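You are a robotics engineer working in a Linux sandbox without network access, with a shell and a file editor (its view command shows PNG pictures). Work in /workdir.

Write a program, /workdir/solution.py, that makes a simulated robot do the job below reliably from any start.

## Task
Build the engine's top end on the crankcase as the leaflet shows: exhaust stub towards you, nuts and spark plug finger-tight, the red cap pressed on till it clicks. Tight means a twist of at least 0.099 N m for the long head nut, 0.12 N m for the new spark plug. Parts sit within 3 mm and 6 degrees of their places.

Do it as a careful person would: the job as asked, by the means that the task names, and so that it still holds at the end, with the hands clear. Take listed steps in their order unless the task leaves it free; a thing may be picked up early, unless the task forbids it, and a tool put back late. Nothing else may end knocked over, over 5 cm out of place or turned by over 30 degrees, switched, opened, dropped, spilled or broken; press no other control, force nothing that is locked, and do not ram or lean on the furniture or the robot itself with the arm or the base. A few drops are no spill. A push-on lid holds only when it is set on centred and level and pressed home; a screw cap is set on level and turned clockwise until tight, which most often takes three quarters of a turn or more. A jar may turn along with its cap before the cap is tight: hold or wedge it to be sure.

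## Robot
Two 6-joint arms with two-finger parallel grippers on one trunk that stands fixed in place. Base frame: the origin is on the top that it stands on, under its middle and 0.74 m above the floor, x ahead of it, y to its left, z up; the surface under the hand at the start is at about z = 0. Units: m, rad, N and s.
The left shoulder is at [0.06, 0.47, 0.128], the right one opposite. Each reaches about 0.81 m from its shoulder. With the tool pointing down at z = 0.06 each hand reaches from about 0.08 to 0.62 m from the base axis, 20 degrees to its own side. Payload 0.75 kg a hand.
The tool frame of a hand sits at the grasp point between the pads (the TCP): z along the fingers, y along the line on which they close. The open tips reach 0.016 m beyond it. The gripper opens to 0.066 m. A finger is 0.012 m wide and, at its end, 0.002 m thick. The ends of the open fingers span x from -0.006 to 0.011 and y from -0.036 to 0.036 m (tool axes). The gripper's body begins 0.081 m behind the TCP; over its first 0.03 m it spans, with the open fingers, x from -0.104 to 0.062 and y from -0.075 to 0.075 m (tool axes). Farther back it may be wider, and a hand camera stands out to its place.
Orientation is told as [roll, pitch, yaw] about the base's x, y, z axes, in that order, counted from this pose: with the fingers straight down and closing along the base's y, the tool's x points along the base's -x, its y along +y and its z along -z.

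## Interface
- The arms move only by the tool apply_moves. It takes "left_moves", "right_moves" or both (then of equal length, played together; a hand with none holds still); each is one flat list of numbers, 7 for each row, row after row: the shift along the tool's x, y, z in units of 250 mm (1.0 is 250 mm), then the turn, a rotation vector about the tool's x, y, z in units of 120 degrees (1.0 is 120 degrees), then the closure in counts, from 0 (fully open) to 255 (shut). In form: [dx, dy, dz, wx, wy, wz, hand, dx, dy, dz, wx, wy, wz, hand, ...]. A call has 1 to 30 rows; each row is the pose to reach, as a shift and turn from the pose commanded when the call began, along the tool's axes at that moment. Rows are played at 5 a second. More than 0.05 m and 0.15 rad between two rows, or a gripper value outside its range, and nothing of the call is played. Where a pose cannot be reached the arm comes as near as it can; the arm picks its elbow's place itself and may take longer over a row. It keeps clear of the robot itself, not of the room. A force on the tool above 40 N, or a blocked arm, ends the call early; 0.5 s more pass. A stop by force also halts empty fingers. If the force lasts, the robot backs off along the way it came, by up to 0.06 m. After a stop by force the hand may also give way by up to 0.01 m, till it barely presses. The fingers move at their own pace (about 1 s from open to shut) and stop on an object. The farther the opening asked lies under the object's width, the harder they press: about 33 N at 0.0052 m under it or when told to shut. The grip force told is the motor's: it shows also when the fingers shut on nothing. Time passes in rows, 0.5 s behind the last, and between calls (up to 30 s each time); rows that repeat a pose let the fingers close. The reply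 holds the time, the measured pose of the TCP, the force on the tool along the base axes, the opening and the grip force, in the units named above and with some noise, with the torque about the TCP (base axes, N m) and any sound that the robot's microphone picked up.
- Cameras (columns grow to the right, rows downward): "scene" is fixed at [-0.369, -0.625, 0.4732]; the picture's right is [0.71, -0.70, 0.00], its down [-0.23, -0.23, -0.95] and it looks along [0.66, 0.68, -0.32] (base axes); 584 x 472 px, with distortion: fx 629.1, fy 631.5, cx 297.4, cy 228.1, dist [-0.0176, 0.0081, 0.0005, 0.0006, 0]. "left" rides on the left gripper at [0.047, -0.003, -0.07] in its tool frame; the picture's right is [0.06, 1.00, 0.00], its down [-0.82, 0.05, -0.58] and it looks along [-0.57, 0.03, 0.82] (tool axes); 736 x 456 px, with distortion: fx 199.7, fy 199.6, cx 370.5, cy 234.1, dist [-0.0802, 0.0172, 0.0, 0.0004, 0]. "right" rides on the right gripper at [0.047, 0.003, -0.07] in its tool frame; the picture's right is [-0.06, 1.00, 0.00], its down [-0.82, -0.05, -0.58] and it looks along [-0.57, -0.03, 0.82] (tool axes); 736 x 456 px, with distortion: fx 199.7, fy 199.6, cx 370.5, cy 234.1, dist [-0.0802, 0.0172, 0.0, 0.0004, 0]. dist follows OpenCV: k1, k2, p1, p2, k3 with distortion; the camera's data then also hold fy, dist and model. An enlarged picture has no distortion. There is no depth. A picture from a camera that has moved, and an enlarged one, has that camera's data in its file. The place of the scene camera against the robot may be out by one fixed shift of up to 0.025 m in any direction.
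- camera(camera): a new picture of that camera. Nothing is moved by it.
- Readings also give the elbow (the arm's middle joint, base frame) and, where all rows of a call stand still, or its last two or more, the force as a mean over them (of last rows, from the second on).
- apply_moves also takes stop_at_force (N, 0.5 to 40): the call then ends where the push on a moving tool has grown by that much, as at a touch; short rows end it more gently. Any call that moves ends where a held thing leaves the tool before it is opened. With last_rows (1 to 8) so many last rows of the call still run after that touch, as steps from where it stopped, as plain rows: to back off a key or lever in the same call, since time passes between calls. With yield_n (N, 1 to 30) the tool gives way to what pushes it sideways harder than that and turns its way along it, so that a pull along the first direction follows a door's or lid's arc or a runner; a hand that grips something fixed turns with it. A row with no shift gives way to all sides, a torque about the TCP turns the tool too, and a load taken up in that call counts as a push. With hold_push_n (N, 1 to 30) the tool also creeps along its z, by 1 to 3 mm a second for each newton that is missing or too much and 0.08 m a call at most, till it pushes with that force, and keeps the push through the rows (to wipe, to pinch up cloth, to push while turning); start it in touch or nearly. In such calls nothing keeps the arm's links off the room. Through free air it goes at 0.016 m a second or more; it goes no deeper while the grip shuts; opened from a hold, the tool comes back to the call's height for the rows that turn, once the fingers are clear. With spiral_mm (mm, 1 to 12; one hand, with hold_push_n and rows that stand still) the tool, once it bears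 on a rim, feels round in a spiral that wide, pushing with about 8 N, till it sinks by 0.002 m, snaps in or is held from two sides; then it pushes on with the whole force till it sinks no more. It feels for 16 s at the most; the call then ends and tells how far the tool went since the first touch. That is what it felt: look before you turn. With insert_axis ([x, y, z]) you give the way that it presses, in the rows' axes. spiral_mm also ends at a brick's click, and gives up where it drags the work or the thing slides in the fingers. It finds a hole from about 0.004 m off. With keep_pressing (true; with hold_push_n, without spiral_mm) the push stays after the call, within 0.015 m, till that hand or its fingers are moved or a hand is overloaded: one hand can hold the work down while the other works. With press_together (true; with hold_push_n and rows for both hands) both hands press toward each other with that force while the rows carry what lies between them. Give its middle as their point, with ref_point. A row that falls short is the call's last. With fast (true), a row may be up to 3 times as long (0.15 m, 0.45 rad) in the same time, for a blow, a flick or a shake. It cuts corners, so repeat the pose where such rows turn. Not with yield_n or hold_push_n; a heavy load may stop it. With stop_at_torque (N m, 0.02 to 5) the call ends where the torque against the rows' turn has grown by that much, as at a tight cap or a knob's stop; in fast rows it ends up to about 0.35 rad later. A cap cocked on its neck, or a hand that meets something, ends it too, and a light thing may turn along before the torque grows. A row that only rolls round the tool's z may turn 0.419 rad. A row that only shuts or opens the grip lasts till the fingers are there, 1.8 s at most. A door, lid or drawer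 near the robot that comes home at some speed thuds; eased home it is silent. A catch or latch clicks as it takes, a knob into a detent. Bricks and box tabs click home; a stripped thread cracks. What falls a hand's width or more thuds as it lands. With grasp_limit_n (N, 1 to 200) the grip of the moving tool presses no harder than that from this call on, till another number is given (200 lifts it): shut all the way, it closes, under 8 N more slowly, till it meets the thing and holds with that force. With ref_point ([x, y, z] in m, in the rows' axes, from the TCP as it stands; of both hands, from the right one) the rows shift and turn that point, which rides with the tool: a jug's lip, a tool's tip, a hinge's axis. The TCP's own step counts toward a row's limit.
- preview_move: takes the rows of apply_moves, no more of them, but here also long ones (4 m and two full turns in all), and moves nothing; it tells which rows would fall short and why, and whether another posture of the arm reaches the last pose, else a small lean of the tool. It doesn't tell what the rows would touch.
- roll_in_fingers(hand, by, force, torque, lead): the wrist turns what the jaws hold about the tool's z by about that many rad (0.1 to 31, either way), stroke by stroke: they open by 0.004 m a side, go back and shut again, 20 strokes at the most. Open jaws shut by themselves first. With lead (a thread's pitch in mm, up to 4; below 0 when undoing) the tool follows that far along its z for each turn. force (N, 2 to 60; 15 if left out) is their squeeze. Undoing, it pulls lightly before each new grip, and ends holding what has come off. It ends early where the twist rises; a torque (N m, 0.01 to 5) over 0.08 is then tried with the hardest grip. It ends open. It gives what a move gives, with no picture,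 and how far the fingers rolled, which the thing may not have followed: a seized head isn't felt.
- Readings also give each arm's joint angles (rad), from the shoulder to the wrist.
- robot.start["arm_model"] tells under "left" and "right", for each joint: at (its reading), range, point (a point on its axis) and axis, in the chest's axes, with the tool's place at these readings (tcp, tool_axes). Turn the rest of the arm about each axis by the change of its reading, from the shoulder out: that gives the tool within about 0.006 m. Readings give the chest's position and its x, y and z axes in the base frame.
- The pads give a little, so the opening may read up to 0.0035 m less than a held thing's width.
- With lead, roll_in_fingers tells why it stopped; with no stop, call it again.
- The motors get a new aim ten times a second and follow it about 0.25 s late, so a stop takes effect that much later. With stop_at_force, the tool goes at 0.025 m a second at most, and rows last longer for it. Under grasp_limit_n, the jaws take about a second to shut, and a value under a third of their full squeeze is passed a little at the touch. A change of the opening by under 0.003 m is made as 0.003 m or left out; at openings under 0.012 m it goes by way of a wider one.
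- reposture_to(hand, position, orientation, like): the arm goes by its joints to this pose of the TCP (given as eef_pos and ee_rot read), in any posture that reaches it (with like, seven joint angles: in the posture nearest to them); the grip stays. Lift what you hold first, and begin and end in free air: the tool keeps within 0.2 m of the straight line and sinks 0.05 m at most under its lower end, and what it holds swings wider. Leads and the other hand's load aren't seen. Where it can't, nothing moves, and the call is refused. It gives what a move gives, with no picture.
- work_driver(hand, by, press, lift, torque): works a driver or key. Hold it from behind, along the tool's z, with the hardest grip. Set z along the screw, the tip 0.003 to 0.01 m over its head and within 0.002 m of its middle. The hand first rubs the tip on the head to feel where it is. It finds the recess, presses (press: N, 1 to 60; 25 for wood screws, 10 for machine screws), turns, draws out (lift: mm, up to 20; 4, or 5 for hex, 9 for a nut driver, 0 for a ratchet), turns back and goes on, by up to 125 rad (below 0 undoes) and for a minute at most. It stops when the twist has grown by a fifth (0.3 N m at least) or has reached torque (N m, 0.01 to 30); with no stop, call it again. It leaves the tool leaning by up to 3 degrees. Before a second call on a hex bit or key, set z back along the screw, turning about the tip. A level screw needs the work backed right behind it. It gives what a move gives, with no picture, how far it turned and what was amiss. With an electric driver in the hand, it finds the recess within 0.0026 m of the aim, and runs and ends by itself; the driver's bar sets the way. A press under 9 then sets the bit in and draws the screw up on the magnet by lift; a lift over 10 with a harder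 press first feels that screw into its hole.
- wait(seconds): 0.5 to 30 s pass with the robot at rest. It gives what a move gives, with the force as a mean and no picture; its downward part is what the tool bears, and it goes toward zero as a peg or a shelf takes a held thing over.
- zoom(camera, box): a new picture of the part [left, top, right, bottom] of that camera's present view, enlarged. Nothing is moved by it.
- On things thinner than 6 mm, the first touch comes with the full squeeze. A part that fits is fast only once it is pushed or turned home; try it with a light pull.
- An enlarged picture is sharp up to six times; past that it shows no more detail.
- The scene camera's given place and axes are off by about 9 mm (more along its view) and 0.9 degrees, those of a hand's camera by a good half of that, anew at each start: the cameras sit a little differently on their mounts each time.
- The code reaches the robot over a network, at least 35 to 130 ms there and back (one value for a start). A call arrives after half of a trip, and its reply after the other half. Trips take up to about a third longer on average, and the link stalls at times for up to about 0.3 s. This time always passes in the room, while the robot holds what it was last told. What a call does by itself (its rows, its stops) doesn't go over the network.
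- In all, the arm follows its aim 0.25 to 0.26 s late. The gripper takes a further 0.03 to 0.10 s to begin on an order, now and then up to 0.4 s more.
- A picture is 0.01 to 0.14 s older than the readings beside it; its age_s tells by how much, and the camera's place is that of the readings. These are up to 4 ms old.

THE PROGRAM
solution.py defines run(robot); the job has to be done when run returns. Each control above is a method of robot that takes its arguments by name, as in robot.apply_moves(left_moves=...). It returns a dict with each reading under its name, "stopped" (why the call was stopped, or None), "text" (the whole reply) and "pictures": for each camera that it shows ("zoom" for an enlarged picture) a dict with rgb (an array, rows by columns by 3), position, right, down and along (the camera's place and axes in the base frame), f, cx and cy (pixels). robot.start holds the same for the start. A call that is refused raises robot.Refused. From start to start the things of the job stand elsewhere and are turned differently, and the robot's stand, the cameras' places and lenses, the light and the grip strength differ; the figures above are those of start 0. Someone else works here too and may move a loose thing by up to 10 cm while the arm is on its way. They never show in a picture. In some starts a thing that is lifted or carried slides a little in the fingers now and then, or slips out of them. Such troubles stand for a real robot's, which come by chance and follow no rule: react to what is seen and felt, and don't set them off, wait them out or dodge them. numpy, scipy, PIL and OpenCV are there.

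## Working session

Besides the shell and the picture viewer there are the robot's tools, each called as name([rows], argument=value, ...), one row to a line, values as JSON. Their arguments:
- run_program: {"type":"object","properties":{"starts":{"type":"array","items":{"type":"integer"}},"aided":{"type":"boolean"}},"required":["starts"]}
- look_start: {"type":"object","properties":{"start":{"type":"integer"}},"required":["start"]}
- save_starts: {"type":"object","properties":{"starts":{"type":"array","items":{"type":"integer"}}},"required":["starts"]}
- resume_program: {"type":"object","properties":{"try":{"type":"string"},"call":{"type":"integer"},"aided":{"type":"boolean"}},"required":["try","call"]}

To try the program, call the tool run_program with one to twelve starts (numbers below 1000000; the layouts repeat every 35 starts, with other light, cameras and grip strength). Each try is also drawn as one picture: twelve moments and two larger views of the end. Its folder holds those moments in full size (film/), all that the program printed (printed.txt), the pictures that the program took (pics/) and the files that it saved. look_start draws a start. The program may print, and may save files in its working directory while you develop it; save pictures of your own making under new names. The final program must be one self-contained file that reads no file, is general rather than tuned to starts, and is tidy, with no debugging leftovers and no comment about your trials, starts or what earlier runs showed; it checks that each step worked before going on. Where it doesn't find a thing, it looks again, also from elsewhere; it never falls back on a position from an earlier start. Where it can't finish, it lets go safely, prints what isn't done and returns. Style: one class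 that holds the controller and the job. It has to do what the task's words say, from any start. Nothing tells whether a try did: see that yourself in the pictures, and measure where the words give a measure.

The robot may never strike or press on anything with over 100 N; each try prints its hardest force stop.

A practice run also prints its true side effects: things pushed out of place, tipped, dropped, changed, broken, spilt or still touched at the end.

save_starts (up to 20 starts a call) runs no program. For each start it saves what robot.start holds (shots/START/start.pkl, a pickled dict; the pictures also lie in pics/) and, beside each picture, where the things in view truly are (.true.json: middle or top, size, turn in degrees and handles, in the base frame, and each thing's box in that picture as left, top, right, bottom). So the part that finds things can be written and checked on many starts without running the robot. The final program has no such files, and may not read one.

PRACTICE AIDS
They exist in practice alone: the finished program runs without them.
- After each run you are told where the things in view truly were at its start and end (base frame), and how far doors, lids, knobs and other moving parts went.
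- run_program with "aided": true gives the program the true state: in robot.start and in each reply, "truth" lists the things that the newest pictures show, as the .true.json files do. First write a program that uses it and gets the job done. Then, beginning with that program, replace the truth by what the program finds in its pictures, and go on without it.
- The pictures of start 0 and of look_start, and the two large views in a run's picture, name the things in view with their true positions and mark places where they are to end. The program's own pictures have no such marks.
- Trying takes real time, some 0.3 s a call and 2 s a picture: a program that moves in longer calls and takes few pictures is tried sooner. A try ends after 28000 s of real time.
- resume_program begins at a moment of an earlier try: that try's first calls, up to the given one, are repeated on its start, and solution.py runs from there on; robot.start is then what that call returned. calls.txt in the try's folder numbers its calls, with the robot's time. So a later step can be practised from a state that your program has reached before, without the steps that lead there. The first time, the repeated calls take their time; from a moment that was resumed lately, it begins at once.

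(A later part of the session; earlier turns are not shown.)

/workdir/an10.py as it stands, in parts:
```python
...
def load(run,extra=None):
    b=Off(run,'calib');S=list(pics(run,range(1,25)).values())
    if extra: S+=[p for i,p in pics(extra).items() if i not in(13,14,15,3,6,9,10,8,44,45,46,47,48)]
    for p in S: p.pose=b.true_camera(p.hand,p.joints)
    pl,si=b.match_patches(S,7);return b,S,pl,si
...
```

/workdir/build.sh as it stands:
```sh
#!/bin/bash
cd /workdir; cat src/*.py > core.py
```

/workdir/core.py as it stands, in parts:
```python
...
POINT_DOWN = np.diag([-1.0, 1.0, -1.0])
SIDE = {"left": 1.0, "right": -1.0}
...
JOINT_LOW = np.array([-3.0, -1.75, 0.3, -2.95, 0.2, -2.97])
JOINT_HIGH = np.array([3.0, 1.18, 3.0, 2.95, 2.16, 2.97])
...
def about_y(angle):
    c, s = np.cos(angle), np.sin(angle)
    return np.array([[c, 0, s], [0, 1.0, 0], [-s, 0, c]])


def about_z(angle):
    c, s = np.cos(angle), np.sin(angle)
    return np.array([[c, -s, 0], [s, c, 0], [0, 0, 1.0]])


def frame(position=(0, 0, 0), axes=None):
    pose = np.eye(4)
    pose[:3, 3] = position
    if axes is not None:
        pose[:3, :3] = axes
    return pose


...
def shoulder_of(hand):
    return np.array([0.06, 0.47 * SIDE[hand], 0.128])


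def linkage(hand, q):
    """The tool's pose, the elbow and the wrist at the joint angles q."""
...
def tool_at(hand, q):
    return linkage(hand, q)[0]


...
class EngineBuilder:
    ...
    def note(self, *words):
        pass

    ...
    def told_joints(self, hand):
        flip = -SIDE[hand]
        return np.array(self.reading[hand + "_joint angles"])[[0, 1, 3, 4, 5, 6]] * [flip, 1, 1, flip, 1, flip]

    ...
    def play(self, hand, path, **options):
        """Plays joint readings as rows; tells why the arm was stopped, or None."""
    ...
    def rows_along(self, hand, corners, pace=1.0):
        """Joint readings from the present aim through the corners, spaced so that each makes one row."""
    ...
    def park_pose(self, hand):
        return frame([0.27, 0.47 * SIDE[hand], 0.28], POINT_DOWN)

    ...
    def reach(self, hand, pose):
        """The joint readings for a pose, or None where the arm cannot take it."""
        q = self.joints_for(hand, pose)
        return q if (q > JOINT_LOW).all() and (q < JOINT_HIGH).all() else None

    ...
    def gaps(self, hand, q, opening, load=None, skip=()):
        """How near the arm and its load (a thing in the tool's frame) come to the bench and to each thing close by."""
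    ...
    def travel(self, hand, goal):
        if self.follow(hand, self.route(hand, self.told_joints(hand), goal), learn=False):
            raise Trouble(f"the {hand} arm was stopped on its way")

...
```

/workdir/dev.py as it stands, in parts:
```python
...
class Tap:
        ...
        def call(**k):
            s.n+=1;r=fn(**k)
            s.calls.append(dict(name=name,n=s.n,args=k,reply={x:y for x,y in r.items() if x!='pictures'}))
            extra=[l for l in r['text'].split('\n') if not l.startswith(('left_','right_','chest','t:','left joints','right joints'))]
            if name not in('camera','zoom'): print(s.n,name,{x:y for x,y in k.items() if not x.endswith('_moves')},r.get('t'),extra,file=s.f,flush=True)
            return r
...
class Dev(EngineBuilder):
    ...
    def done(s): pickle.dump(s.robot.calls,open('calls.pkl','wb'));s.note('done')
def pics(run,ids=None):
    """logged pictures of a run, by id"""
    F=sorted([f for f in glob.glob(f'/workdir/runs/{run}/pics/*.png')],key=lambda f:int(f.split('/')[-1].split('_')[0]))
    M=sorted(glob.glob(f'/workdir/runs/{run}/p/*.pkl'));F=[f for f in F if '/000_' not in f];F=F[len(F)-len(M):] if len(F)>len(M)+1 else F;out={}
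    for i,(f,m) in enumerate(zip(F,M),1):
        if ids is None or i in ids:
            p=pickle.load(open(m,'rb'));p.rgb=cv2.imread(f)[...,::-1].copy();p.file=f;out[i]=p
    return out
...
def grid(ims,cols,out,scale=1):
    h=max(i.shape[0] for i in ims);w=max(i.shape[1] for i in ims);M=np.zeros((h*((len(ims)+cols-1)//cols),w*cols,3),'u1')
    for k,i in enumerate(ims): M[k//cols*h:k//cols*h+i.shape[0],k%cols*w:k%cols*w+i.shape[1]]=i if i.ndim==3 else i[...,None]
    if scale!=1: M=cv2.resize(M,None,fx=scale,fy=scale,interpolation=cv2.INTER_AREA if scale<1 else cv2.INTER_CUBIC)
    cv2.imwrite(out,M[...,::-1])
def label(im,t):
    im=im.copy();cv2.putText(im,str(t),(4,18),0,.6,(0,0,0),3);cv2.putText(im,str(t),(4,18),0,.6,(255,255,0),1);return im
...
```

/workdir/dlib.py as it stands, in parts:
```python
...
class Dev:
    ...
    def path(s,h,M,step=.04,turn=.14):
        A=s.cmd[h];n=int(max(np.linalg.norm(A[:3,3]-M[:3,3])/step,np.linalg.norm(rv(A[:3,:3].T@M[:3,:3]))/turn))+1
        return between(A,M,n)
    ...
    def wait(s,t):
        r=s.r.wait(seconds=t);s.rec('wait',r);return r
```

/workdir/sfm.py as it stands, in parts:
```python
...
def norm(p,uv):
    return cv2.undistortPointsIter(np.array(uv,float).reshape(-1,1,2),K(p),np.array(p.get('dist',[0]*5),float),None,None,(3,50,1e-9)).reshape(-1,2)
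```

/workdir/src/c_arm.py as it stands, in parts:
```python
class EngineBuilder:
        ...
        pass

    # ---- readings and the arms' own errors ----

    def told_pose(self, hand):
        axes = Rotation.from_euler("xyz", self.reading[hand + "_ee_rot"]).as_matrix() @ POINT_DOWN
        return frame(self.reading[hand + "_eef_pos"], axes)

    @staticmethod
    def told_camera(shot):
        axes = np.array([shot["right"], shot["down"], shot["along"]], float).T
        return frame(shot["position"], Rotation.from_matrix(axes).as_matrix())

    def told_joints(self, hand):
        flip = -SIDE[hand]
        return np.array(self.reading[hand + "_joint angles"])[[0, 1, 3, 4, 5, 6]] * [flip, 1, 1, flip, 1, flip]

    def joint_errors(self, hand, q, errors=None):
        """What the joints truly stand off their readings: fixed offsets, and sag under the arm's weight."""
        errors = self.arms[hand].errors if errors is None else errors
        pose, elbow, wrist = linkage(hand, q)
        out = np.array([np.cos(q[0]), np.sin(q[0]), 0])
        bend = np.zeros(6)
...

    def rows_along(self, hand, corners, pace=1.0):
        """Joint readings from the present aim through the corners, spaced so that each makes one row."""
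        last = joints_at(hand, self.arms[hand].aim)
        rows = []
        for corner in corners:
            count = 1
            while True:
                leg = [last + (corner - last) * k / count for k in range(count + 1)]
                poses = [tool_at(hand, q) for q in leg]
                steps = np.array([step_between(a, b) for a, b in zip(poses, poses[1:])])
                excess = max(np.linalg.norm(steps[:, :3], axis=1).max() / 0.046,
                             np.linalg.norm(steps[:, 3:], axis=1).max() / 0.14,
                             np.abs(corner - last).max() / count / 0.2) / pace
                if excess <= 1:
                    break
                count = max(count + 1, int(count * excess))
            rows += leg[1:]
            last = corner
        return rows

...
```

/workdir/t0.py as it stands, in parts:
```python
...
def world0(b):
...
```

```bash
cd /workdir; cut -d']' -f2- runs/010_start0/log.txt | cut -c1-120
```

```text
  109.0  aim [0 0 0 0 0 0] q [ 3 -2  0 -2  2 -8] [-13 -21 -12]
  110.1 wait [ 3 -2 -1 -2  3 -4] [-11 -18 -10]
  111.1 wait [ 3 -2 -3 -2  3 -4] [-10 -16  -8]
  112.7 wait [ 1 -2 -3 -2  3 -3] [ -9 -13  -7]
  115.3 wait [ 1  0 -5 -2  3 -3] [ -7 -12  -6]
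  119.9 wait [ 1  2 -7 -2  3 -3] [-6 -8 -4]
  128.5 wait [ 1  3 -8 -2  5 -3] [-4 -4 -2]
  129.3  aim [0 0 4 0 0 0] q [ 1  3 -8 -2  5 -3] [1 2 4]
  130.1  aim [0 0 8 0 0 0] q [ 1  3 -1 -2  0 -3] [-1 -3 -1]
  130.9  aim [ 0  0 12  0  0  0] q [ 1  3  9 -2 -2 -3] [ 6 10  9]
  131.7  aim [ 0  0 16  0  0  0] q [ 1  3  9 -2  3 -3] [ -8 -12  -8]
  132.5  aim [ 0  0 20  0  0  0] q [ 1  3  9 -2  3 -3] [-2 -3  1]
  133.3  aim [ 0  0 24  0  0  0] q [ 1  3 14 -4  0 -3] [ 6 10  9]
  134.1  aim [ 0  0 16  0  0  0] q [ 1  3 16 -4  3 -3] [-10 -18 -11]
  134.9  aim [0 0 8 0 0 0] q [ 1  3  2 -4  5 -3] [-12 -19 -13]
  135.7  aim [0 0 0 0 0 0] q [ 1  3 -1 -4  7 -3] [-11 -19 -10]
  136.5  aim [ 0  0 -8  0  0  0] q [ 1  5 -7 -4  0 -3] [ 0 -1  0]
  137.3  aim [  0   0 -12   0   0   0] q [ 1  3 -8 -4  0 -3] [-10 -17 -12]
  138.2  aim [  0   0 -16   0   0   0] q [  1   5 -15  -4   3  -3] [ -7 -10  -5]
  138.9  aim [  0   0 -20   0   0   0] q [  1   5 -21  -4   5  -3] [-12 -18 -13]
  139.8  aim [  0   0 -24   0   0   0] q [  1   5 -22  -2   3  -3] [-10 -14 -10]
  140.8 wait [  1   5 -24  -2   3  -3] [-10 -14  -9]
  143.4 wait [  1   5 -26  -2   3  -3] [ -7 -11  -6]
  148.0 wait [  0   5 -28  -2   3  -3] [-5 -7 -4]
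  148.8  aim [0 0 0 0 0 0] q [  0   7 -17  -2   5  -3] [5 9 8]
  149.9 wait [  0   7 -15  -2   5  -3] [5 8 8]
  152.5 wait [  0   7 -14  -2   5  -3] [3 6 6]
  157.1 wait [  0   7 -12  -2   3  -3] [1 3 4]
  157.8  aim [0 6 0 0 0 0] q [  0   7 -10  -2   5  -3] [ -7 -15  -8]
  158.6  aim [ 0 12  0  0  0  0] q [  0   9 -12  -2   5  -3] [-3 -5  1]
  159.4  aim [ 0 18  0  0  0  0] q [  0  17 -12  -2   7  -3] [ -9 -16  -8]
  160.2  aim [ 0 24  0  0  0  0] q [  0  21 -12  -2   5  -3] [-3 -5  2]
  161.1  aim [ 0 30  0  0  0  0] q [  0  31 -12  -2   7  -3] [ -8 -14  -7]
  161.8  aim [ 0 36  0  0  0  0] q [ 0 31 -8 -2  0 -3] [2 6 8]
  162.6  aim [ 0 24  0  0  0  0] q [ 0 31 -8 -4  2 -3] [2 2 2]
  163.4  aim [ 0 12  0  0  0  0] q [ 0 31 -8 -4  5 -3] [-3 -3 -6]
  164.2  aim [0 0 0 0 0 0] q [  0  31 -10  -4   5  -3] [ 7 13  4]
  165.0  aim [  0 -12   0   0   0   0] q [ 0 29 -8 -2  5 -3] [ 4  7 -3]
  166.0  aim [  0 -18   0   0   0   0] q [ 0 16 -7  0  0 -3] [10 16  4]
  166.8  aim [  0 -24   0   0   0   0] q [ 0 12 -8 -2  2 -3] [13 21  8]
  167.6  aim [  0 -30   0   0   0   0] q [ 0 10 -8 -2  3 -3] [ 5  9 -2]
  168.4  aim [  0 -36   0   0   0   0] q [ 0  3 -8  0  5 -3] [ 9 18  5]
  169.5 wait [ 0  0 -8  0  3 -3] [11 18  6]
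  172.1 wait [ 0 -2 -7  0  3 -3] [ 9 17  5]
  176.7 wait [-2 -4 -7  0  2 -3] [ 7 14  5]
  177.5  aim [0 0 0 0 0 0] q [-2 -2 -5  0  2 -3] [-10 -18 -10]
  178.6 wait [-2  0 -7 -2  3 -3] [-10 -18  -9]
  181.2 wait [-2  0 -8 -2  3 -3] [ -8 -14  -8]
  185.7 wait [ -2   2 -10  -2   3  -3] [ -6 -11  -4]
  186.5  aim [0 0 0 4 0 0] q [ -2   2 -10  -2   3  -3] [-2 -4  1]
  187.3  aim [0 0 0 8 0 0] q [ -2   2 -10   2   5  -3] [ -8 -15  -8]
  188.1  aim [ 0  0  0 12  0  0] q [ -2   3 -12   7   5  -3] [ -8 -15  -7]
  188.9  aim [ 0  0  0 16  0  0] q [ -2   3 -12  10   5  -3] [-10 -15  -8]
  189.7  aim [ 0  0  0 20  0  0] q [ -2   3 -12  16   5  -3] [1 2 4]
  190.5  aim [ 0  0  0 24  0  0] q [ -2   5 -12  19   9  -3] [-13 -22 -12]
  191.3  aim [ 0  0  0 16  0  0] q [ -2   5 -12  19   9  -3] [-3 -6  0]
  192.1  aim [0 0 0 8 0 0] q [ -2   5 -14   9   9  -3] [-4 -8 -2]
  192.9  aim [0 0 0 0 0 0] q [ -2   5 -14   7   9  -3] [-3 -6 -1]
  193.7  aim [ 0  0  0 -8  0  0] q [ -2   5 -14  -4   9  -3] [-4 -4 -1]
  194.5  aim [  0   0   0 -12   0   0] q [ -2   5 -14  -5   9  -3] [-3 -2  2]
  195.3  aim [  0   0   0 -16   0   0] q [ -2   5 -14 -14   9  -3] [-4 -5  0]
  196.1  aim [  0   0   0 -20   0   0] q [ -2   5 -12 -16   7  -3] [-4 -5 -2]
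  196.9  aim [  0   0   0 -24   0   0] q [ -2   7 -14 -25   9  -3] [-3 -6 -1]
  198.0 wait [ -2   7 -14 -25   7  -3] [-3 -3  0]
  200.6 wait [ -2   7 -14 -25   7  -3] [-3 -4 -1]
  205.2 wait [ -2   7 -14 -25   7  -3] [-2 -3  0]
  205.9  aim [0 0 0 0 0 0] q [-2  7 -8 -7  0  1] [ 8 12  9]
  207.0 wait [-2  7 -7 -5  0  3] [ 7 10  8]
  209.6 wait [ 0  7 -5 -5  0  3] [5 7 6]
  214.2 wait [ 0  7 -3 -5 -2  3] [4 5 3]
 done
```

```bash
cd /workdir; cat > solution.py <<'E'
import sys; sys.path.insert(0,'/workdir')
from t0 import *
def run(robot):
    b=Dev(robot,'/workdir/runs/009_start0/state_held.pkl');h='right'
    try:
        q0=np.array([1.03,.44,.93,-.04,1.7,1.83]);b.play(h,b.rows_along(h,[q0]));b.robot.wait(seconds=20)
        def go(d,tag,n=1):
            row=[*(np.array(d[:3])/250),*(np.array(d[3:])*1e-3/np.radians(120)),255.]
            b.reading=b.robot.apply_moves(right_moves=[float(v) for v in row]*n)
            b.note(tag,((b.told_joints(h)-q0)*1e3).round().astype(int),np.round(b.reading[h+'_ft_force'][1],1))
        E=np.eye(6)
        for k in range(5): go(0*E[0],'zero')
        for k in range(10): go(.1*E[2],'z+.1')
        for k in range(10): go(-.1*E[2],'z-.1')
        for k in range(6): go(.6*E[2]*(-1)**k,'z alt .6')
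        for k in range(6): go(5*E[5]*(-1)**k,'roll alt')
        for k in range(6): go(10*E[2]*(-1)**k,'z alt 10')
        for k in range(6): go(.3*E[0],'x+.3')
        for k in range(6): go(.3*E[1]*(-1)**k,'y alt.3')
        b.note(b.robot.preview_move(right_moves=[0,0,.01,0,0,0,255.])['text'])
        b.note(b.reading['text'])
    except Exception: b.note(traceback.format_exc())
    b.done()
E
```

```text
(no output)
```

resume_program(try="009_start0", call=75)

```text
start 0: the program ran to its end; ended at 174 s after 58 calls; force stops 0; side effects: engine dowel2 is still touched; picture: runs/011_start0/film.png
truly, at the start (base frame, m): grey base gasket middle [0.278, 0.267, 0.016], turned -87.0 degrees; copper head gasket middle [0.417, 0.292, 0.016], turned -96.0 degrees; black cylinder barrel middle [0.407, 0.161, 0.035], turned -60.0 degrees; finned cylinder head middle [0.221, 0.113, 0.015], turned 30.0 degrees; hollow dowel middle [0.28, -0.286, 0.016], turned -11.0 degrees; thick washer middle [0.308, -0.162, 0.021], turned -90.0 degrees; hollow dowel middle [0.507, -0.248, 0.007], turned -25.0 degrees; thick washer middle [0.308, -0.206, 0.021], turned -90.0 degrees; hollow dowel middle [0.149, -0.197, 0.007], turned 147.0 degrees; thick washer middle [0.308, -0.25, 0.021], turned -90.0 degrees; thick washer middle [0.308, -0.294, 0.021], turned -90.0 degrees; long head nut middle [0.196, -0.006, 0.007], turned 144.0 degrees; long head nut middle [0.416, -0.022, 0.007], turned -150.0 degrees; long head nut middle [0.418, -0.271, 0.016], turned -54.0 degrees; long head nut middle [0.494, -0.027, 0.007], turned 122.0 degrees; new spark plug middle [0.171, -0.117, 0.01], turned 60.0 degrees
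truly, at the end (base frame, m): grey base gasket middle [0.278, 0.267, 0.016], turned -87.0 degrees; copper head gasket middle [0.417, 0.292, 0.016], turned -96.0 degrees; black cylinder barrel middle [0.407, 0.161, 0.035], turned -60.0 degrees; finned cylinder head middle [0.221, 0.113, 0.015], turned 30.0 degrees; hollow dowel middle [0.28, -0.286, 0.016], turned -11.0 degrees; thick washer middle [0.308, -0.162, 0.021], turned -90.0 degrees; hollow dowel middle [0.507, -0.248, 0.007], turned -25.0 degrees; thick washer middle [0.308, -0.206, 0.021], turned -90.0 degrees; hollow dowel middle [0.32, -0.059, 0.221], turned 24.0 degrees; thick washer middle [0.308, -0.25, 0.021], turned -90.0 degrees; hollow dowel middle [0.365, 0.035, 0.007], turned -58.0 degrees; thick washer middle [0.308, -0.294, 0.021], turned -90.0 degrees; long head nut middle [0.196, -0.006, 0.007], turned 144.0 degrees; long head nut middle [0.416, -0.022, 0.007], turned -150.0 degrees; long head nut middle [0.418, -0.271, 0.016], turned -54.0 degrees; long head nut middle [0.494, -0.027, 0.007], turned 122.0 degrees
```

```bash
cd /workdir; cut -d']' -f2- runs/011_start0/log.txt | cut -c1-120 | head -55 | paste - - ; tail -22 runs/011_start0/log.txt | cut -c1-300
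```

```text
 zero [  0   3 -12   0   9  -4] -5.3	 zero [  0   3 -12   0   9  -4] -5.2
 zero [  0   3 -12   0   9  -4] -4.2	 zero [  0   3 -12   0   9  -4] -5.2
 zero [  0   3 -12   0   9  -4] -5.0	 z+.1 [  0   5 -12   0   9  -4] -0.5
 z+.1 [  0   5 -12   0   9  -4] 0.3	 z+.1 [  0   5 -12   0   9  -4] -0.9
 z+.1 [  0   5 -12   0   9  -4] -0.5	 z+.1 [  0   5 -12   0   9  -4] -1.6
 z+.1 [  0   5 -12   0   9  -3] -0.7	 z+.1 [  0   5 -12   0   7  -3] 3.5
 z+.1 [  0   5 -10   0   7  -3] 3.3	 z+.1 [  0   5 -10   0   7  -3] 2.4
 z+.1 [  0   5 -10   0   7  -3] 2.1	 z-.1 [  0   5 -10   0   5  -3] -4.1
 z-.1 [  0   7 -10   0   5  -3] -3.4	 z-.1 [  0   7 -10   0   5  -3] -4.8
 z-.1 [  0   7 -10   0   5  -3] -11.3	 z-.1 [  0   7 -10   0   7  -3] -11.9
 z-.1 [  0   7 -12   0   7  -3] -3.2	 z-.1 [  0   7 -12   0   7  -3] -3.9
 z-.1 [  0   7 -12   0   7  -3] -4.1	 z-.1 [  0   7 -12   0   5  -3] 9.0
 z-.1 [  0   7 -10   0   5  -3] 1.3	 z alt .6 [  0   7 -10   0   5  -3] -1.7
 z alt .6 [  0   7 -10   0   5  -3] -10.2	 z alt .6 [  0   7 -10   0   5  -3] 2.1
 z alt .6 [  0   7 -10   0   5  -3] 3.7	 z alt .6 [  0   7 -10   0   5  -3] -9.8
 z alt .6 [  0   9 -10   0   5  -3] -8.4	 roll alt [  0   9 -10   0   5  -3] 3.9
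 roll alt [  0   9 -10   0   5  -3] 3.8	 roll alt [  0   9 -10   0   5  -3] 4.1
 roll alt [  0   9 -10   0   5  -3] 3.2	 roll alt [ 0  9 -8  0  5 -3] -13.3
 roll alt [  0   9 -10   0   5  -3] -11.5	 z alt 10 [  0   9  23   0 -26  -3] 11.7
 z alt 10 [ 0  9  2  0  0 -3] -15.8	 z alt 10 [  0   9  32   0 -31  -1] 14.0
 z alt 10 [ 0  9  2  0  0 -3] -15.9	 z alt 10 [ -2   9  25   0 -26  -3] 13.2
 z alt 10 [-2  9  5  0  0 -3] -13.6	 x+.3 [-2  9  4  0  2 -3] -15.2
 x+.3 [-2  9  0  0  2 -3] -15.5	 x+.3 [ 0  9  0  0  3 -3] -14.3
 x+.3 [ 0  9 -1  0  3 -3] -17.8	 x+.3 [ 0  9 -3  0  3 -1] -16.5
 x+.3 [ 0  9 -3  0  3 -1] -15.0	 y alt.3 [  0   9 -10   0   7  -1] -19.0
 y alt.3 [  0   9 -12   0   7  -1] -6.3	 y alt.3 [  0   9 -12   0   7  -1] -5.8
 y alt.3 [  1   9 -14   0   7   1] -11.3	 y alt.3 [  1   9 -14   0   7   1] -7.5
 y alt.3 [  1  10 -14   0   7   1] -7.1	
[133 67s cpu1 p0] every row is in reach
[133 67s cpu1 p0] t: 173.5
left_eef_pos: [0.2701, 0.472, 0.2799]
left_ee_rot: [-0.018, 0.002, 0.0]
left_ft_force: [0.7, -0.3, -0.2]
left_wrist_torque: [0.02, -0.03, -0.02]
left_opening: 0.0661
left_finger_force: 0.0
left_joint angles: [-0.026, -0.475, 0.0, 1.852, 0.017, 1.766, -0.023]
left_elbow: [-0.024, 0.4678, 0.4221]
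right_eef_pos: [0.3191, -0.0529, 0.2341]
right_ee_rot: [0.077, -0.021, -0.808]
right_ft_force: [-3.3, -7.1, -2.5]
right_wrist_torque: [0.03, 0.02, 0.04]
right_opening: 0.0083
right_finger_force: 32.6
right_joint angles: [1.031, 0.45, 0.0, 0.916, -0.04, 1.707, 1.831]
right_elbow: [0.1539, -0.3121, 0.372]
right joints allow a turn about the tool's z of: [1.222, -4.887]
chest position: [-0.0, 0.0, 0.1279]
chest axes: [[1.0, 0.0, 0.0], [0.0, 1.0, 0.0], [0.0, 0.0, 1.0]]
[133 67s cpu1 p0] done
```

```bash
cd /workdir; python3 - <<'E'
p='src/c_arm.py';s=open(p).read()
s=s.replace('''    def rows_along(''','''    def anchor(self, hand, q):
        """Sends an arm to joint readings in absolute terms, so that its commanded pose is known again."""
        pose = tool_at(hand, q)
        like = np.insert(q * self.joint_signs(hand), 2, 0.0)
        angles = Rotation.from_matrix(pose[:3, :3] @ POINT_DOWN).as_euler("xyz")
        self.reading = self.robot.reposture_to(hand=hand, position=pose[:3, 3].tolist(), orientation=angles.tolist(), like=like.tolist())
        self.arms[hand].aim, self.arms[hand].anchored = pose, True

    def rows_along(''')
s=s.replace('''    def told_joints(self, hand):
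        flip = -SIDE[hand]
        return np.array(self.reading[hand + "_joint angles"])[[0, 1, 3, 4, 5, 6]] * [flip, 1, 1, flip, 1, flip]
''','''    @staticmethod
    def joint_signs(hand):
        return np.array([-SIDE[hand], 1, 1, -SIDE[hand], 1, -SIDE[hand]])

    def told_joints(self, hand):
        return np.delete(self.reading[hand + "_joint angles"], 2) * self.joint_signs(hand)
''')
open(p,'w').write(s)
E
./build.sh; cat > solution.py <<'E'
import sys; sys.path.insert(0,'/workdir')
from t0 import *
def run(robot):
    b=Dev(robot,'/workdir/runs/008_start0/state_calib.pkl');world0(b);D=[];rng=np.random.default_rng(1)
    try:
      for h in SIDE:
        q=b.told_joints(h);t=b.reading['t'];b.anchor(h,q);b.note(h,'anchor',b.reading['t']-t,(b.told_joints(h)-q)*1e3,b.reading['text'][-200:])
        n=0
        while n<14:
            T=frame([rng.uniform(.1,.5),SIDE[h]*rng.uniform(-.08,.35),rng.choice([.07,.08,.15,.22])],about_z(rng.uniform(-3,3))@about_y(rng.choice([0,0,.7,-.7]))@POINT_DOWN)
            q=b.reach(h,T)
            if q is None or b.gaps(h,q,.066).min()<.04 or q[2]<.45 or (q+.05>JOINT_HIGH).any() or (q-.05<JOINT_LOW).any(): continue
            n+=1;b.travel(h,q);s=rng.choice([-1,1],6);s[2]=-s[1]
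            for k in (1,-1,1):
                a=q+k*s*.04;b.play(h,b.rows_along(h,[a]));D.append((h,a,k*s,b.told_joints(h),n))
        b.travel(h,b.reach(h,b.park_pose(h)))
    except Exception: b.note(traceback.format_exc())
    pickle.dump(D,open('D.pkl','wb'));b.done()
E
```

```text
(no output)
```

resume_program(try="008_start0", call=64)

```text
start 0: the program ran to its end; ended at 330 s after 122 calls; force stops 0; side effects: none; picture: runs/012_start0/film.png
truly, at the start (base frame, m): grey base gasket middle [0.278, 0.267, 0.016], turned -87.0 degrees; copper head gasket middle [0.417, 0.292, 0.016], turned -96.0 degrees; black cylinder barrel middle [0.407, 0.161, 0.035], turned -60.0 degrees; finned cylinder head middle [0.221, 0.113, 0.015], turned 30.0 degrees; hollow dowel middle [0.28, -0.286, 0.016], turned -11.0 degrees; thick washer middle [0.308, -0.162, 0.021], turned -90.0 degrees; hollow dowel middle [0.507, -0.248, 0.007], turned -25.0 degrees; thick washer middle [0.308, -0.206, 0.021], turned -90.0 degrees; hollow dowel middle [0.149, -0.197, 0.007], turned 147.0 degrees; thick washer middle [0.308, -0.25, 0.021], turned -90.0 degrees; thick washer middle [0.308, -0.294, 0.021], turned -90.0 degrees; long head nut middle [0.196, -0.006, 0.007], turned 144.0 degrees; long head nut middle [0.416, -0.022, 0.007], turned -150.0 degrees; long head nut middle [0.418, -0.271, 0.016], turned -54.0 degrees; long head nut middle [0.494, -0.027, 0.007], turned 122.0 degrees; new spark plug middle [0.171, -0.117, 0.01], turned 60.0 degrees
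truly, at the end (base frame, m): grey base gasket middle [0.278, 0.267, 0.016], turned -87.0 degrees; copper head gasket middle [0.417, 0.292, 0.016], turned -96.0 degrees; black cylinder barrel middle [0.407, 0.161, 0.035], turned -60.0 degrees; finned cylinder head middle [0.221, 0.113, 0.015], turned 30.0 degrees; hollow dowel middle [0.28, -0.286, 0.016], turned -11.0 degrees; thick washer middle [0.308, -0.162, 0.021], turned -90.0 degrees; hollow dowel middle [0.507, -0.248, 0.007], turned -25.0 degrees; thick washer middle [0.308, -0.206, 0.021], turned -90.0 degrees; hollow dowel middle [0.149, -0.197, 0.007], turned 147.0 degrees; thick washer middle [0.308, -0.25, 0.021], turned -90.0 degrees; hollow dowel middle [0.365, 0.035, 0.007], turned -58.0 degrees; thick washer middle [0.308, -0.294, 0.021], turned -90.0 degrees; long head nut middle [0.196, -0.006, 0.007], turned 144.0 degrees; long head nut middle [0.416, -0.022, 0.007], turned -150.0 degrees; long head nut middle [0.418, -0.271, 0.016], turned -54.0 degrees; long head nut middle [0.494, -0.027, 0.007], turned 122.0 degrees
```

```bash
cd /workdir; grep -v follow runs/012_start0/log.txt | cut -c1-200; cat > an21.py <<'E'
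from dev import *
D=pickle.load(open('runs/012_start0/D.pkl','rb'))
for i in range(0,len(D),3):
    h,a,s,q,n=D[i+1];_,a2,s2,q2,_=D[i+2];S=np.array([a-q,a2-q2])*1e3
    lo=np.where(s<0,S[0],S[1]);hi=np.where(s<0,S[1],S[0]);T,e,w=linkage(h,a)
    print(h[0],a.round(2),'r %.2f'%np.linalg.norm((w-shoulder_of(h))[:2]),' '.join('%4d:%-3d'%(l,u) for l,u in zip(lo.round(),hi.round())))
E
python3 an21.py
```

```text
[65 1s cpu0 p0] left anchor 0.7999999999999972 [0. 0. 0. 0. 0. 0.] t angles: [-0.017, -0.461, 0.0, 1.864, 0.014, 1.761, -0.019]
right_elbow: [-0.0198, -0.4691, 0.4229]
chest position: [-0.0, 0.0, 0.1279]
chest axes: [[1.0, 0.0, 0.0], [0.0, 1.0, 0.0], [0.0, 0.0, 1.0]]
[126 82s cpu2 p0] right anchor 0.8000000000000114 [ 0.  0.  0.  0.  0. -2.] t angles: [-0.021, -0.475, 0.0, 1.855, 0.016, 1.765, -0.019]
right_elbow: [-0.0241, -0.4681, 0.4221]
chest position: [-0.0, 0.0, 0.1279]
chest axes: [[1.0, 0.0, 0.0], [0.0, 1.0, 0.0], [0.0, 0.0, 1.0]]
[186 175s cpu4 p0] done
l [-1.27  0.06  1.5   0.02  1.61  0.13] r 0.38   -2:3    -26:0    -16:-9    -8:6     -5:12    -4:1  
l [-0.21  0.94  0.79 -0.29  2.08 -0.53] r 0.57   -3:4    -46:-5   -19:-5    -8:5      1:8     -2:3  
l [-0.53  0.06  2.02  0.01  1.1  -0.72] r 0.34   -2:3    -26:1    -18:-4    -6:5      1:8      1:5  
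l [-0.69  0.42  0.97 -0.06  1.7  -2.74] r 0.47   -5:1    -49:-4   -10:16    -6:2    -11:-1    -7:0  
l [-1.   -0.31  2.4  -0.06  0.99  1.41] r 0.23   -8:8    -21:2    -16:3     -9:5     -7:7     -3:6  
l [-0.55  0.03  1.54 -0.06  1.52  1.14] r 0.37   -5:-2   -31:7    -22:0     -6:1     -6:9     -7:-2 
l [-1.22  0.19  1.59 -0.06  1.31 -2.04] r 0.41   -4:1    -38:-5   -15:-1    -4:7     -5:15    -7:1  
l [-0.24 -0.29  2.57 -1.07  0.65 -1.37] r 0.20   -4:1    -14:7    -18:-1    -4:1     -5:5     -6:-1 
l [-1.32  0.18  2.08  0.53  1.44  0.58] r 0.34   -6:4    -34:-3   -11:5     -1:9     -3:7     -3:4  
l [-1.04  0.21  1.56  0.02  1.4   1.28] r 0.42   -6:4    -45:-10  -12:9     -4:1     -6:8     -7:3  
l [-0.55 -0.16  2.17 -0.23  0.39 -2.87] r 0.28   -6:6    -33:-1   -16:4     -5:1     -5:10    -1:4  
l [-1.12  0.55  0.97  0.61  1.44 -1.26] r 0.51   -4:2    -49:-7    -9:10     1:13    -8:2    -10:2  
l [-0.89 -0.34  1.93  0.02  1.5  -2.23] r 0.26    0:7    -19:5    -14:-2    -5:2     -8:7     -7:11 
l [-0.83  0.31  1.39  0.02  1.48 -0.22] r 0.45  -10:4    -46:-6   -12:8    -10:7     -5:8    -10:7  
r [0.67 0.79 0.57 0.64 1.89 1.6 ] r 0.55   -4:5    -46:8    -38:-7     1:12     0:17     0:12 
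r [ 0.49 -0.24  1.86  0.    1.53 -0.98] r 0.29   -8:9    -28:5    -19:3     -9:6     -3:10    -3:12 
r [ 0.94 -0.05  2.15 -0.    0.96  1.27] r 0.30   -5:3    -25:1    -18:9     -6:8     -5:-5     1:4  
r [ 0.93 -0.35  1.96 -0.08  1.46 -2.79] r 0.25   -4:6    -34:3    -23:10    -3:9     -5:12    -3:10 
r [ 0.91  0.07  1.74 -0.08  1.26  2.81] r 0.37   -4:2    -42:-2   -16:5     -7:2     -3:9     -5:5  
r [0.79 0.56 1.15 0.17 0.76 2.94] r 0.51   -4:2    -52:-9    -7:5      0:12   -16:1     -6:3  
r [ 0.53  0.6   1.37  0.14  1.86 -2.88] r 0.50   -6:-1   -47:-2   -11:12    -5:7     -7:6     -6:-1 
r [1.1  0.12 1.86 0.26 1.74 0.37] r 0.37   -4:4    -34:-1   -11:5     -4:4     -7:9     -8:4  
r [ 1.53 -0.32  2.08 -0.41  1.96  2.56] r 0.26   -3:7    -22:3    -14:8    -11:1     -5:10    -3:7  
r [ 0.82  0.67  0.8   0.    1.68 -1.73] r 0.53   -7:2    -59:-5   -15:18    -2:8      2:-2    -5:5  
r [ 0.74 -0.55  2.28  0.6   1.53 -1.77] r 0.19  -12:2    -25:9    -19:7      0:12    -3:13    -7:-1 
r [ 0.69 -0.22  2.07 -0.08  1.29  1.47] r 0.28   -7:7    -30:-4    -8:8     -7:6     -9:3     -5:5  
r [0.64 0.28 1.9  0.05 1.58 0.13] r 0.39   -7:-1   -38:-2   -12:7     -4:3     -6:10    -4:4  
r [ 1.4  -0.05  2.2  -0.    0.92 -2.35] r 0.30    4:5    -28:-9    -7:1     -4:4      1:9     -5:11 
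```

```bash
cd /workdir
cat > solution.py <<'E'
import sys; sys.path.insert(0,'/workdir')
from t0 import *
def run(robot):
    b=Dev(robot,'/workdir/runs/008_start0/state_calib.pkl');world0(b);h='right'
    try:
        b.anchor(h,b.told_joints(h))
        for q0 in (np.array([1.03,.40,.93,-.04,1.7,1.83]),np.array([.91,.07,1.74,-.08,1.26,.5])):
            b.travel(h,q0);d=np.array([1,-1.5,1,1,-1,1])*.025
            for mode in ('rows1','rows4','anchor'):
                R=[];t=b.reading['t']
                for k in range(10):
                    a=q0+d*(k%2)
                    if mode=='anchor': b.anchor(h,a)
                    else: b.play(h,b.rows_along(h,[a])+[a]*(3*(mode=='rows4')))
                    R.append((a-b.told_joints(h))*1e3)
                R=np.array(R).round().astype(int);b.note(mode,round(b.reading['t']-t,1),'\n',R[1::2].T.tolist(),'\n',R[2::2].T.tolist())
    except Exception: b.note(traceback.format_exc())
    b.done()
E
```

```text
(no output)
```

resume_program(try="008_start0", call=64)

```text
start 0: the program ran to its end; ended at 162 s after 63 calls; force stops 0; side effects: none; picture: runs/013_start0/film.png
truly, at the start (base frame, m): grey base gasket middle [0.278, 0.267, 0.016], turned -87.0 degrees; copper head gasket middle [0.417, 0.292, 0.016], turned -96.0 degrees; black cylinder barrel middle [0.407, 0.161, 0.035], turned -60.0 degrees; finned cylinder head middle [0.221, 0.113, 0.015], turned 30.0 degrees; hollow dowel middle [0.28, -0.286, 0.016], turned -11.0 degrees; thick washer middle [0.308, -0.162, 0.021], turned -90.0 degrees; hollow dowel middle [0.507, -0.248, 0.007], turned -25.0 degrees; thick washer middle [0.308, -0.206, 0.021], turned -90.0 degrees; hollow dowel middle [0.149, -0.197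, 0.007], turned 147.0 degrees; thick washer middle [0.308, -0.25, 0.021], turned -90.0 degrees; thick washer middle [0.308, -0.294, 0.021], turned -90.0 degrees; long head nut middle [0.196, -0.006, 0.007], turned 144.0 degrees; long head nut middle [0.416, -0.022, 0.007], turned -150.0 degrees; long head nut middle [0.418, -0.271, 0.016], turned -54.0 degrees; long head nut middle [0.494, -0.027, 0.007], turned 122.0 degrees; new spark plug middle [0.171, -0.117, 0.01], turned 60.0 degrees
truly, at the end (base frame, m): grey base gasket middle [0.278, 0.267, 0.016], turned -87.0 degrees; copper head gasket middle [0.417, 0.292, 0.016], turned -96.0 degrees; black cylinder barrel middle [0.407, 0.161, 0.035], turned -60.0 degrees; finned cylinder head middle [0.221, 0.113, 0.015], turned 30.0 degrees; hollow dowel middle [0.28, -0.286, 0.016], turned -11.0 degrees; thick washer middle [0.308, -0.162, 0.021], turned -90.0 degrees; hollow dowel middle [0.507, -0.248, 0.007], turned -25.0 degrees; thick washer middle [0.308, -0.206, 0.021], turned -90.0 degrees; hollow dowel middle [0.149, -0.197, 0.007], turned 147.0 degrees; thick washer middle [0.308, -0.25, 0.021], turned -90.0 degrees; hollow dowel middle [0.365, 0.035, 0.007], turned -58.0 degrees; thick washer middle [0.308, -0.294, 0.021], turned -90.0 degrees; long head nut middle [0.196, -0.006, 0.007], turned 144.0 degrees; long head nut middle [0.416, -0.022, 0.007], turned -150.0 degrees; long head nut middle [0.418, -0.271, 0.016], turned -54.0 degrees; long head nut middle [0.494, -0.027, 0.007], turned 122.0 degrees
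```

```bash
cd /workdir; grep -v follow runs/013_start0/log.txt | cut -c1-200
```

```text
[76 9s cpu1 p0] rows1 8.2 
 [[-1, 1, 3, 6, 3], [-45, -45, -44, -42, -42], [0, 11, -1, 4, -1], [2, 6, 4, -1, 4], [1, -9, -1, -7, -4], [1, 3, 3, 7, 1]] 
 [[-7, -5, -3, -3], [-7, -7, -3, -3], [-12, -16, -14, -25], [-2, -5, -7, -3], [5, 4, 0, 12], [-8, -8, -6, -8]]
[86 18s cpu1 p0] rows4 14.0 
 [[1, 1, 3, 3, 1], [-42, -42, -45, -42, -40], [9, 7, 6, -3, -10], [1, 4, 1, -1, 1], [-9, -7, -9, 3, 3], [5, 1, 3, 5, 1]] 
 [[-5, -5, -5, -5], [-5, -8, -8, -5], [-14, -7, -18, -23], [-2, -5, 0, -2], [2, -2, 4, 7], [-6, -10, -4, -8]]
[96 23s cpu1 p0] anchor 8.4 
 [[1, 4, 4, 4, 4], [-42, -42, -45, -45, -47], [4, 7, 9, 9, 6], [6, 1, 1, 4, 2], [-4, -7, -11, -11, -4], [3, 5, 5, 5, 7]] 
 [[-3, -3, -3, -3], [-5, -7, -7, -8], [-16, -11, -18, -12], [-5, -7, -3, -3], [4, 2, 9, 2], [-6, -6, -6, -3]]
[107 31s cpu1 p0] rows1 8.0 
 [[3, 5, 3, 5, 6], [-38, -36, -39, -36, -39], [2, 7, 9, 2, 6], [4, 3, 4, 4, 1], [-4, -13, -11, -4, -9], [7, 10, 7, 8, 10]] 
 [[-3, 1, -3, -1], [-2, 2, -2, 0], [-11, -12, -14, -18], [-7, -5, -5, -7], [0, 0, 2, 5], [-1, 1, -1, -1]]
[117 39s cpu1 p0] rows4 14.0 
 [[8, 8, 6, 6, 8], [-36, -39, -38, -39, -36], [-3, 4, 4, 0, -1], [1, -1, -3, -3, -1], [1, -2, -4, 1, -1], [10, 12, 7, 7, 12]] 
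 [[1, -1, 1, 2], [-5, -3, -5, -3], [-9, -12, -11, -18], [-1, -1, -3, -3], [0, 0, 0, 9], [-1, -3, 4, 4]]
[127 44s cpu1 p0] anchor 8.3 
 [[3, 5, 5, 3, 3], [-39, -39, -39, -40, -40], [6, 6, 6, 9, 7], [3, 3, 1, 4, 3], [-9, -6, -6, -9, -9], [7, 8, 8, 7, 5]] 
 [[-3, -5, -5, -5], [0, -2, -5, -3], [-18, -18, -11, -18], [-5, 0, -3, -3], [7, 9, 0, 9], [-3, -8, -6, -6]]
[127 44s cpu1 p0] done
```

```bash
cd /workdir
cat > an22.py <<'E'
from dev import *
P=pics('009_start0',[6,7,10]);Q=pics('007_start0',range(1,15))
c=lambda p,x,y,h:cv2.resize(p.rgb[max(0,y-h):y+h,x-h:x+h],(400,400),interpolation=cv2.INTER_CUBIC)
grid([c(P[6],378,72,36),c(P[6],400,358,30),c(P[10],366,240,70)]+[label(cv2.resize(Q[i].rgb,(400,248)),i) for i in range(2,11)],4,'v/a.png')
E
python3 an22.py
```

```text
(no output)
```

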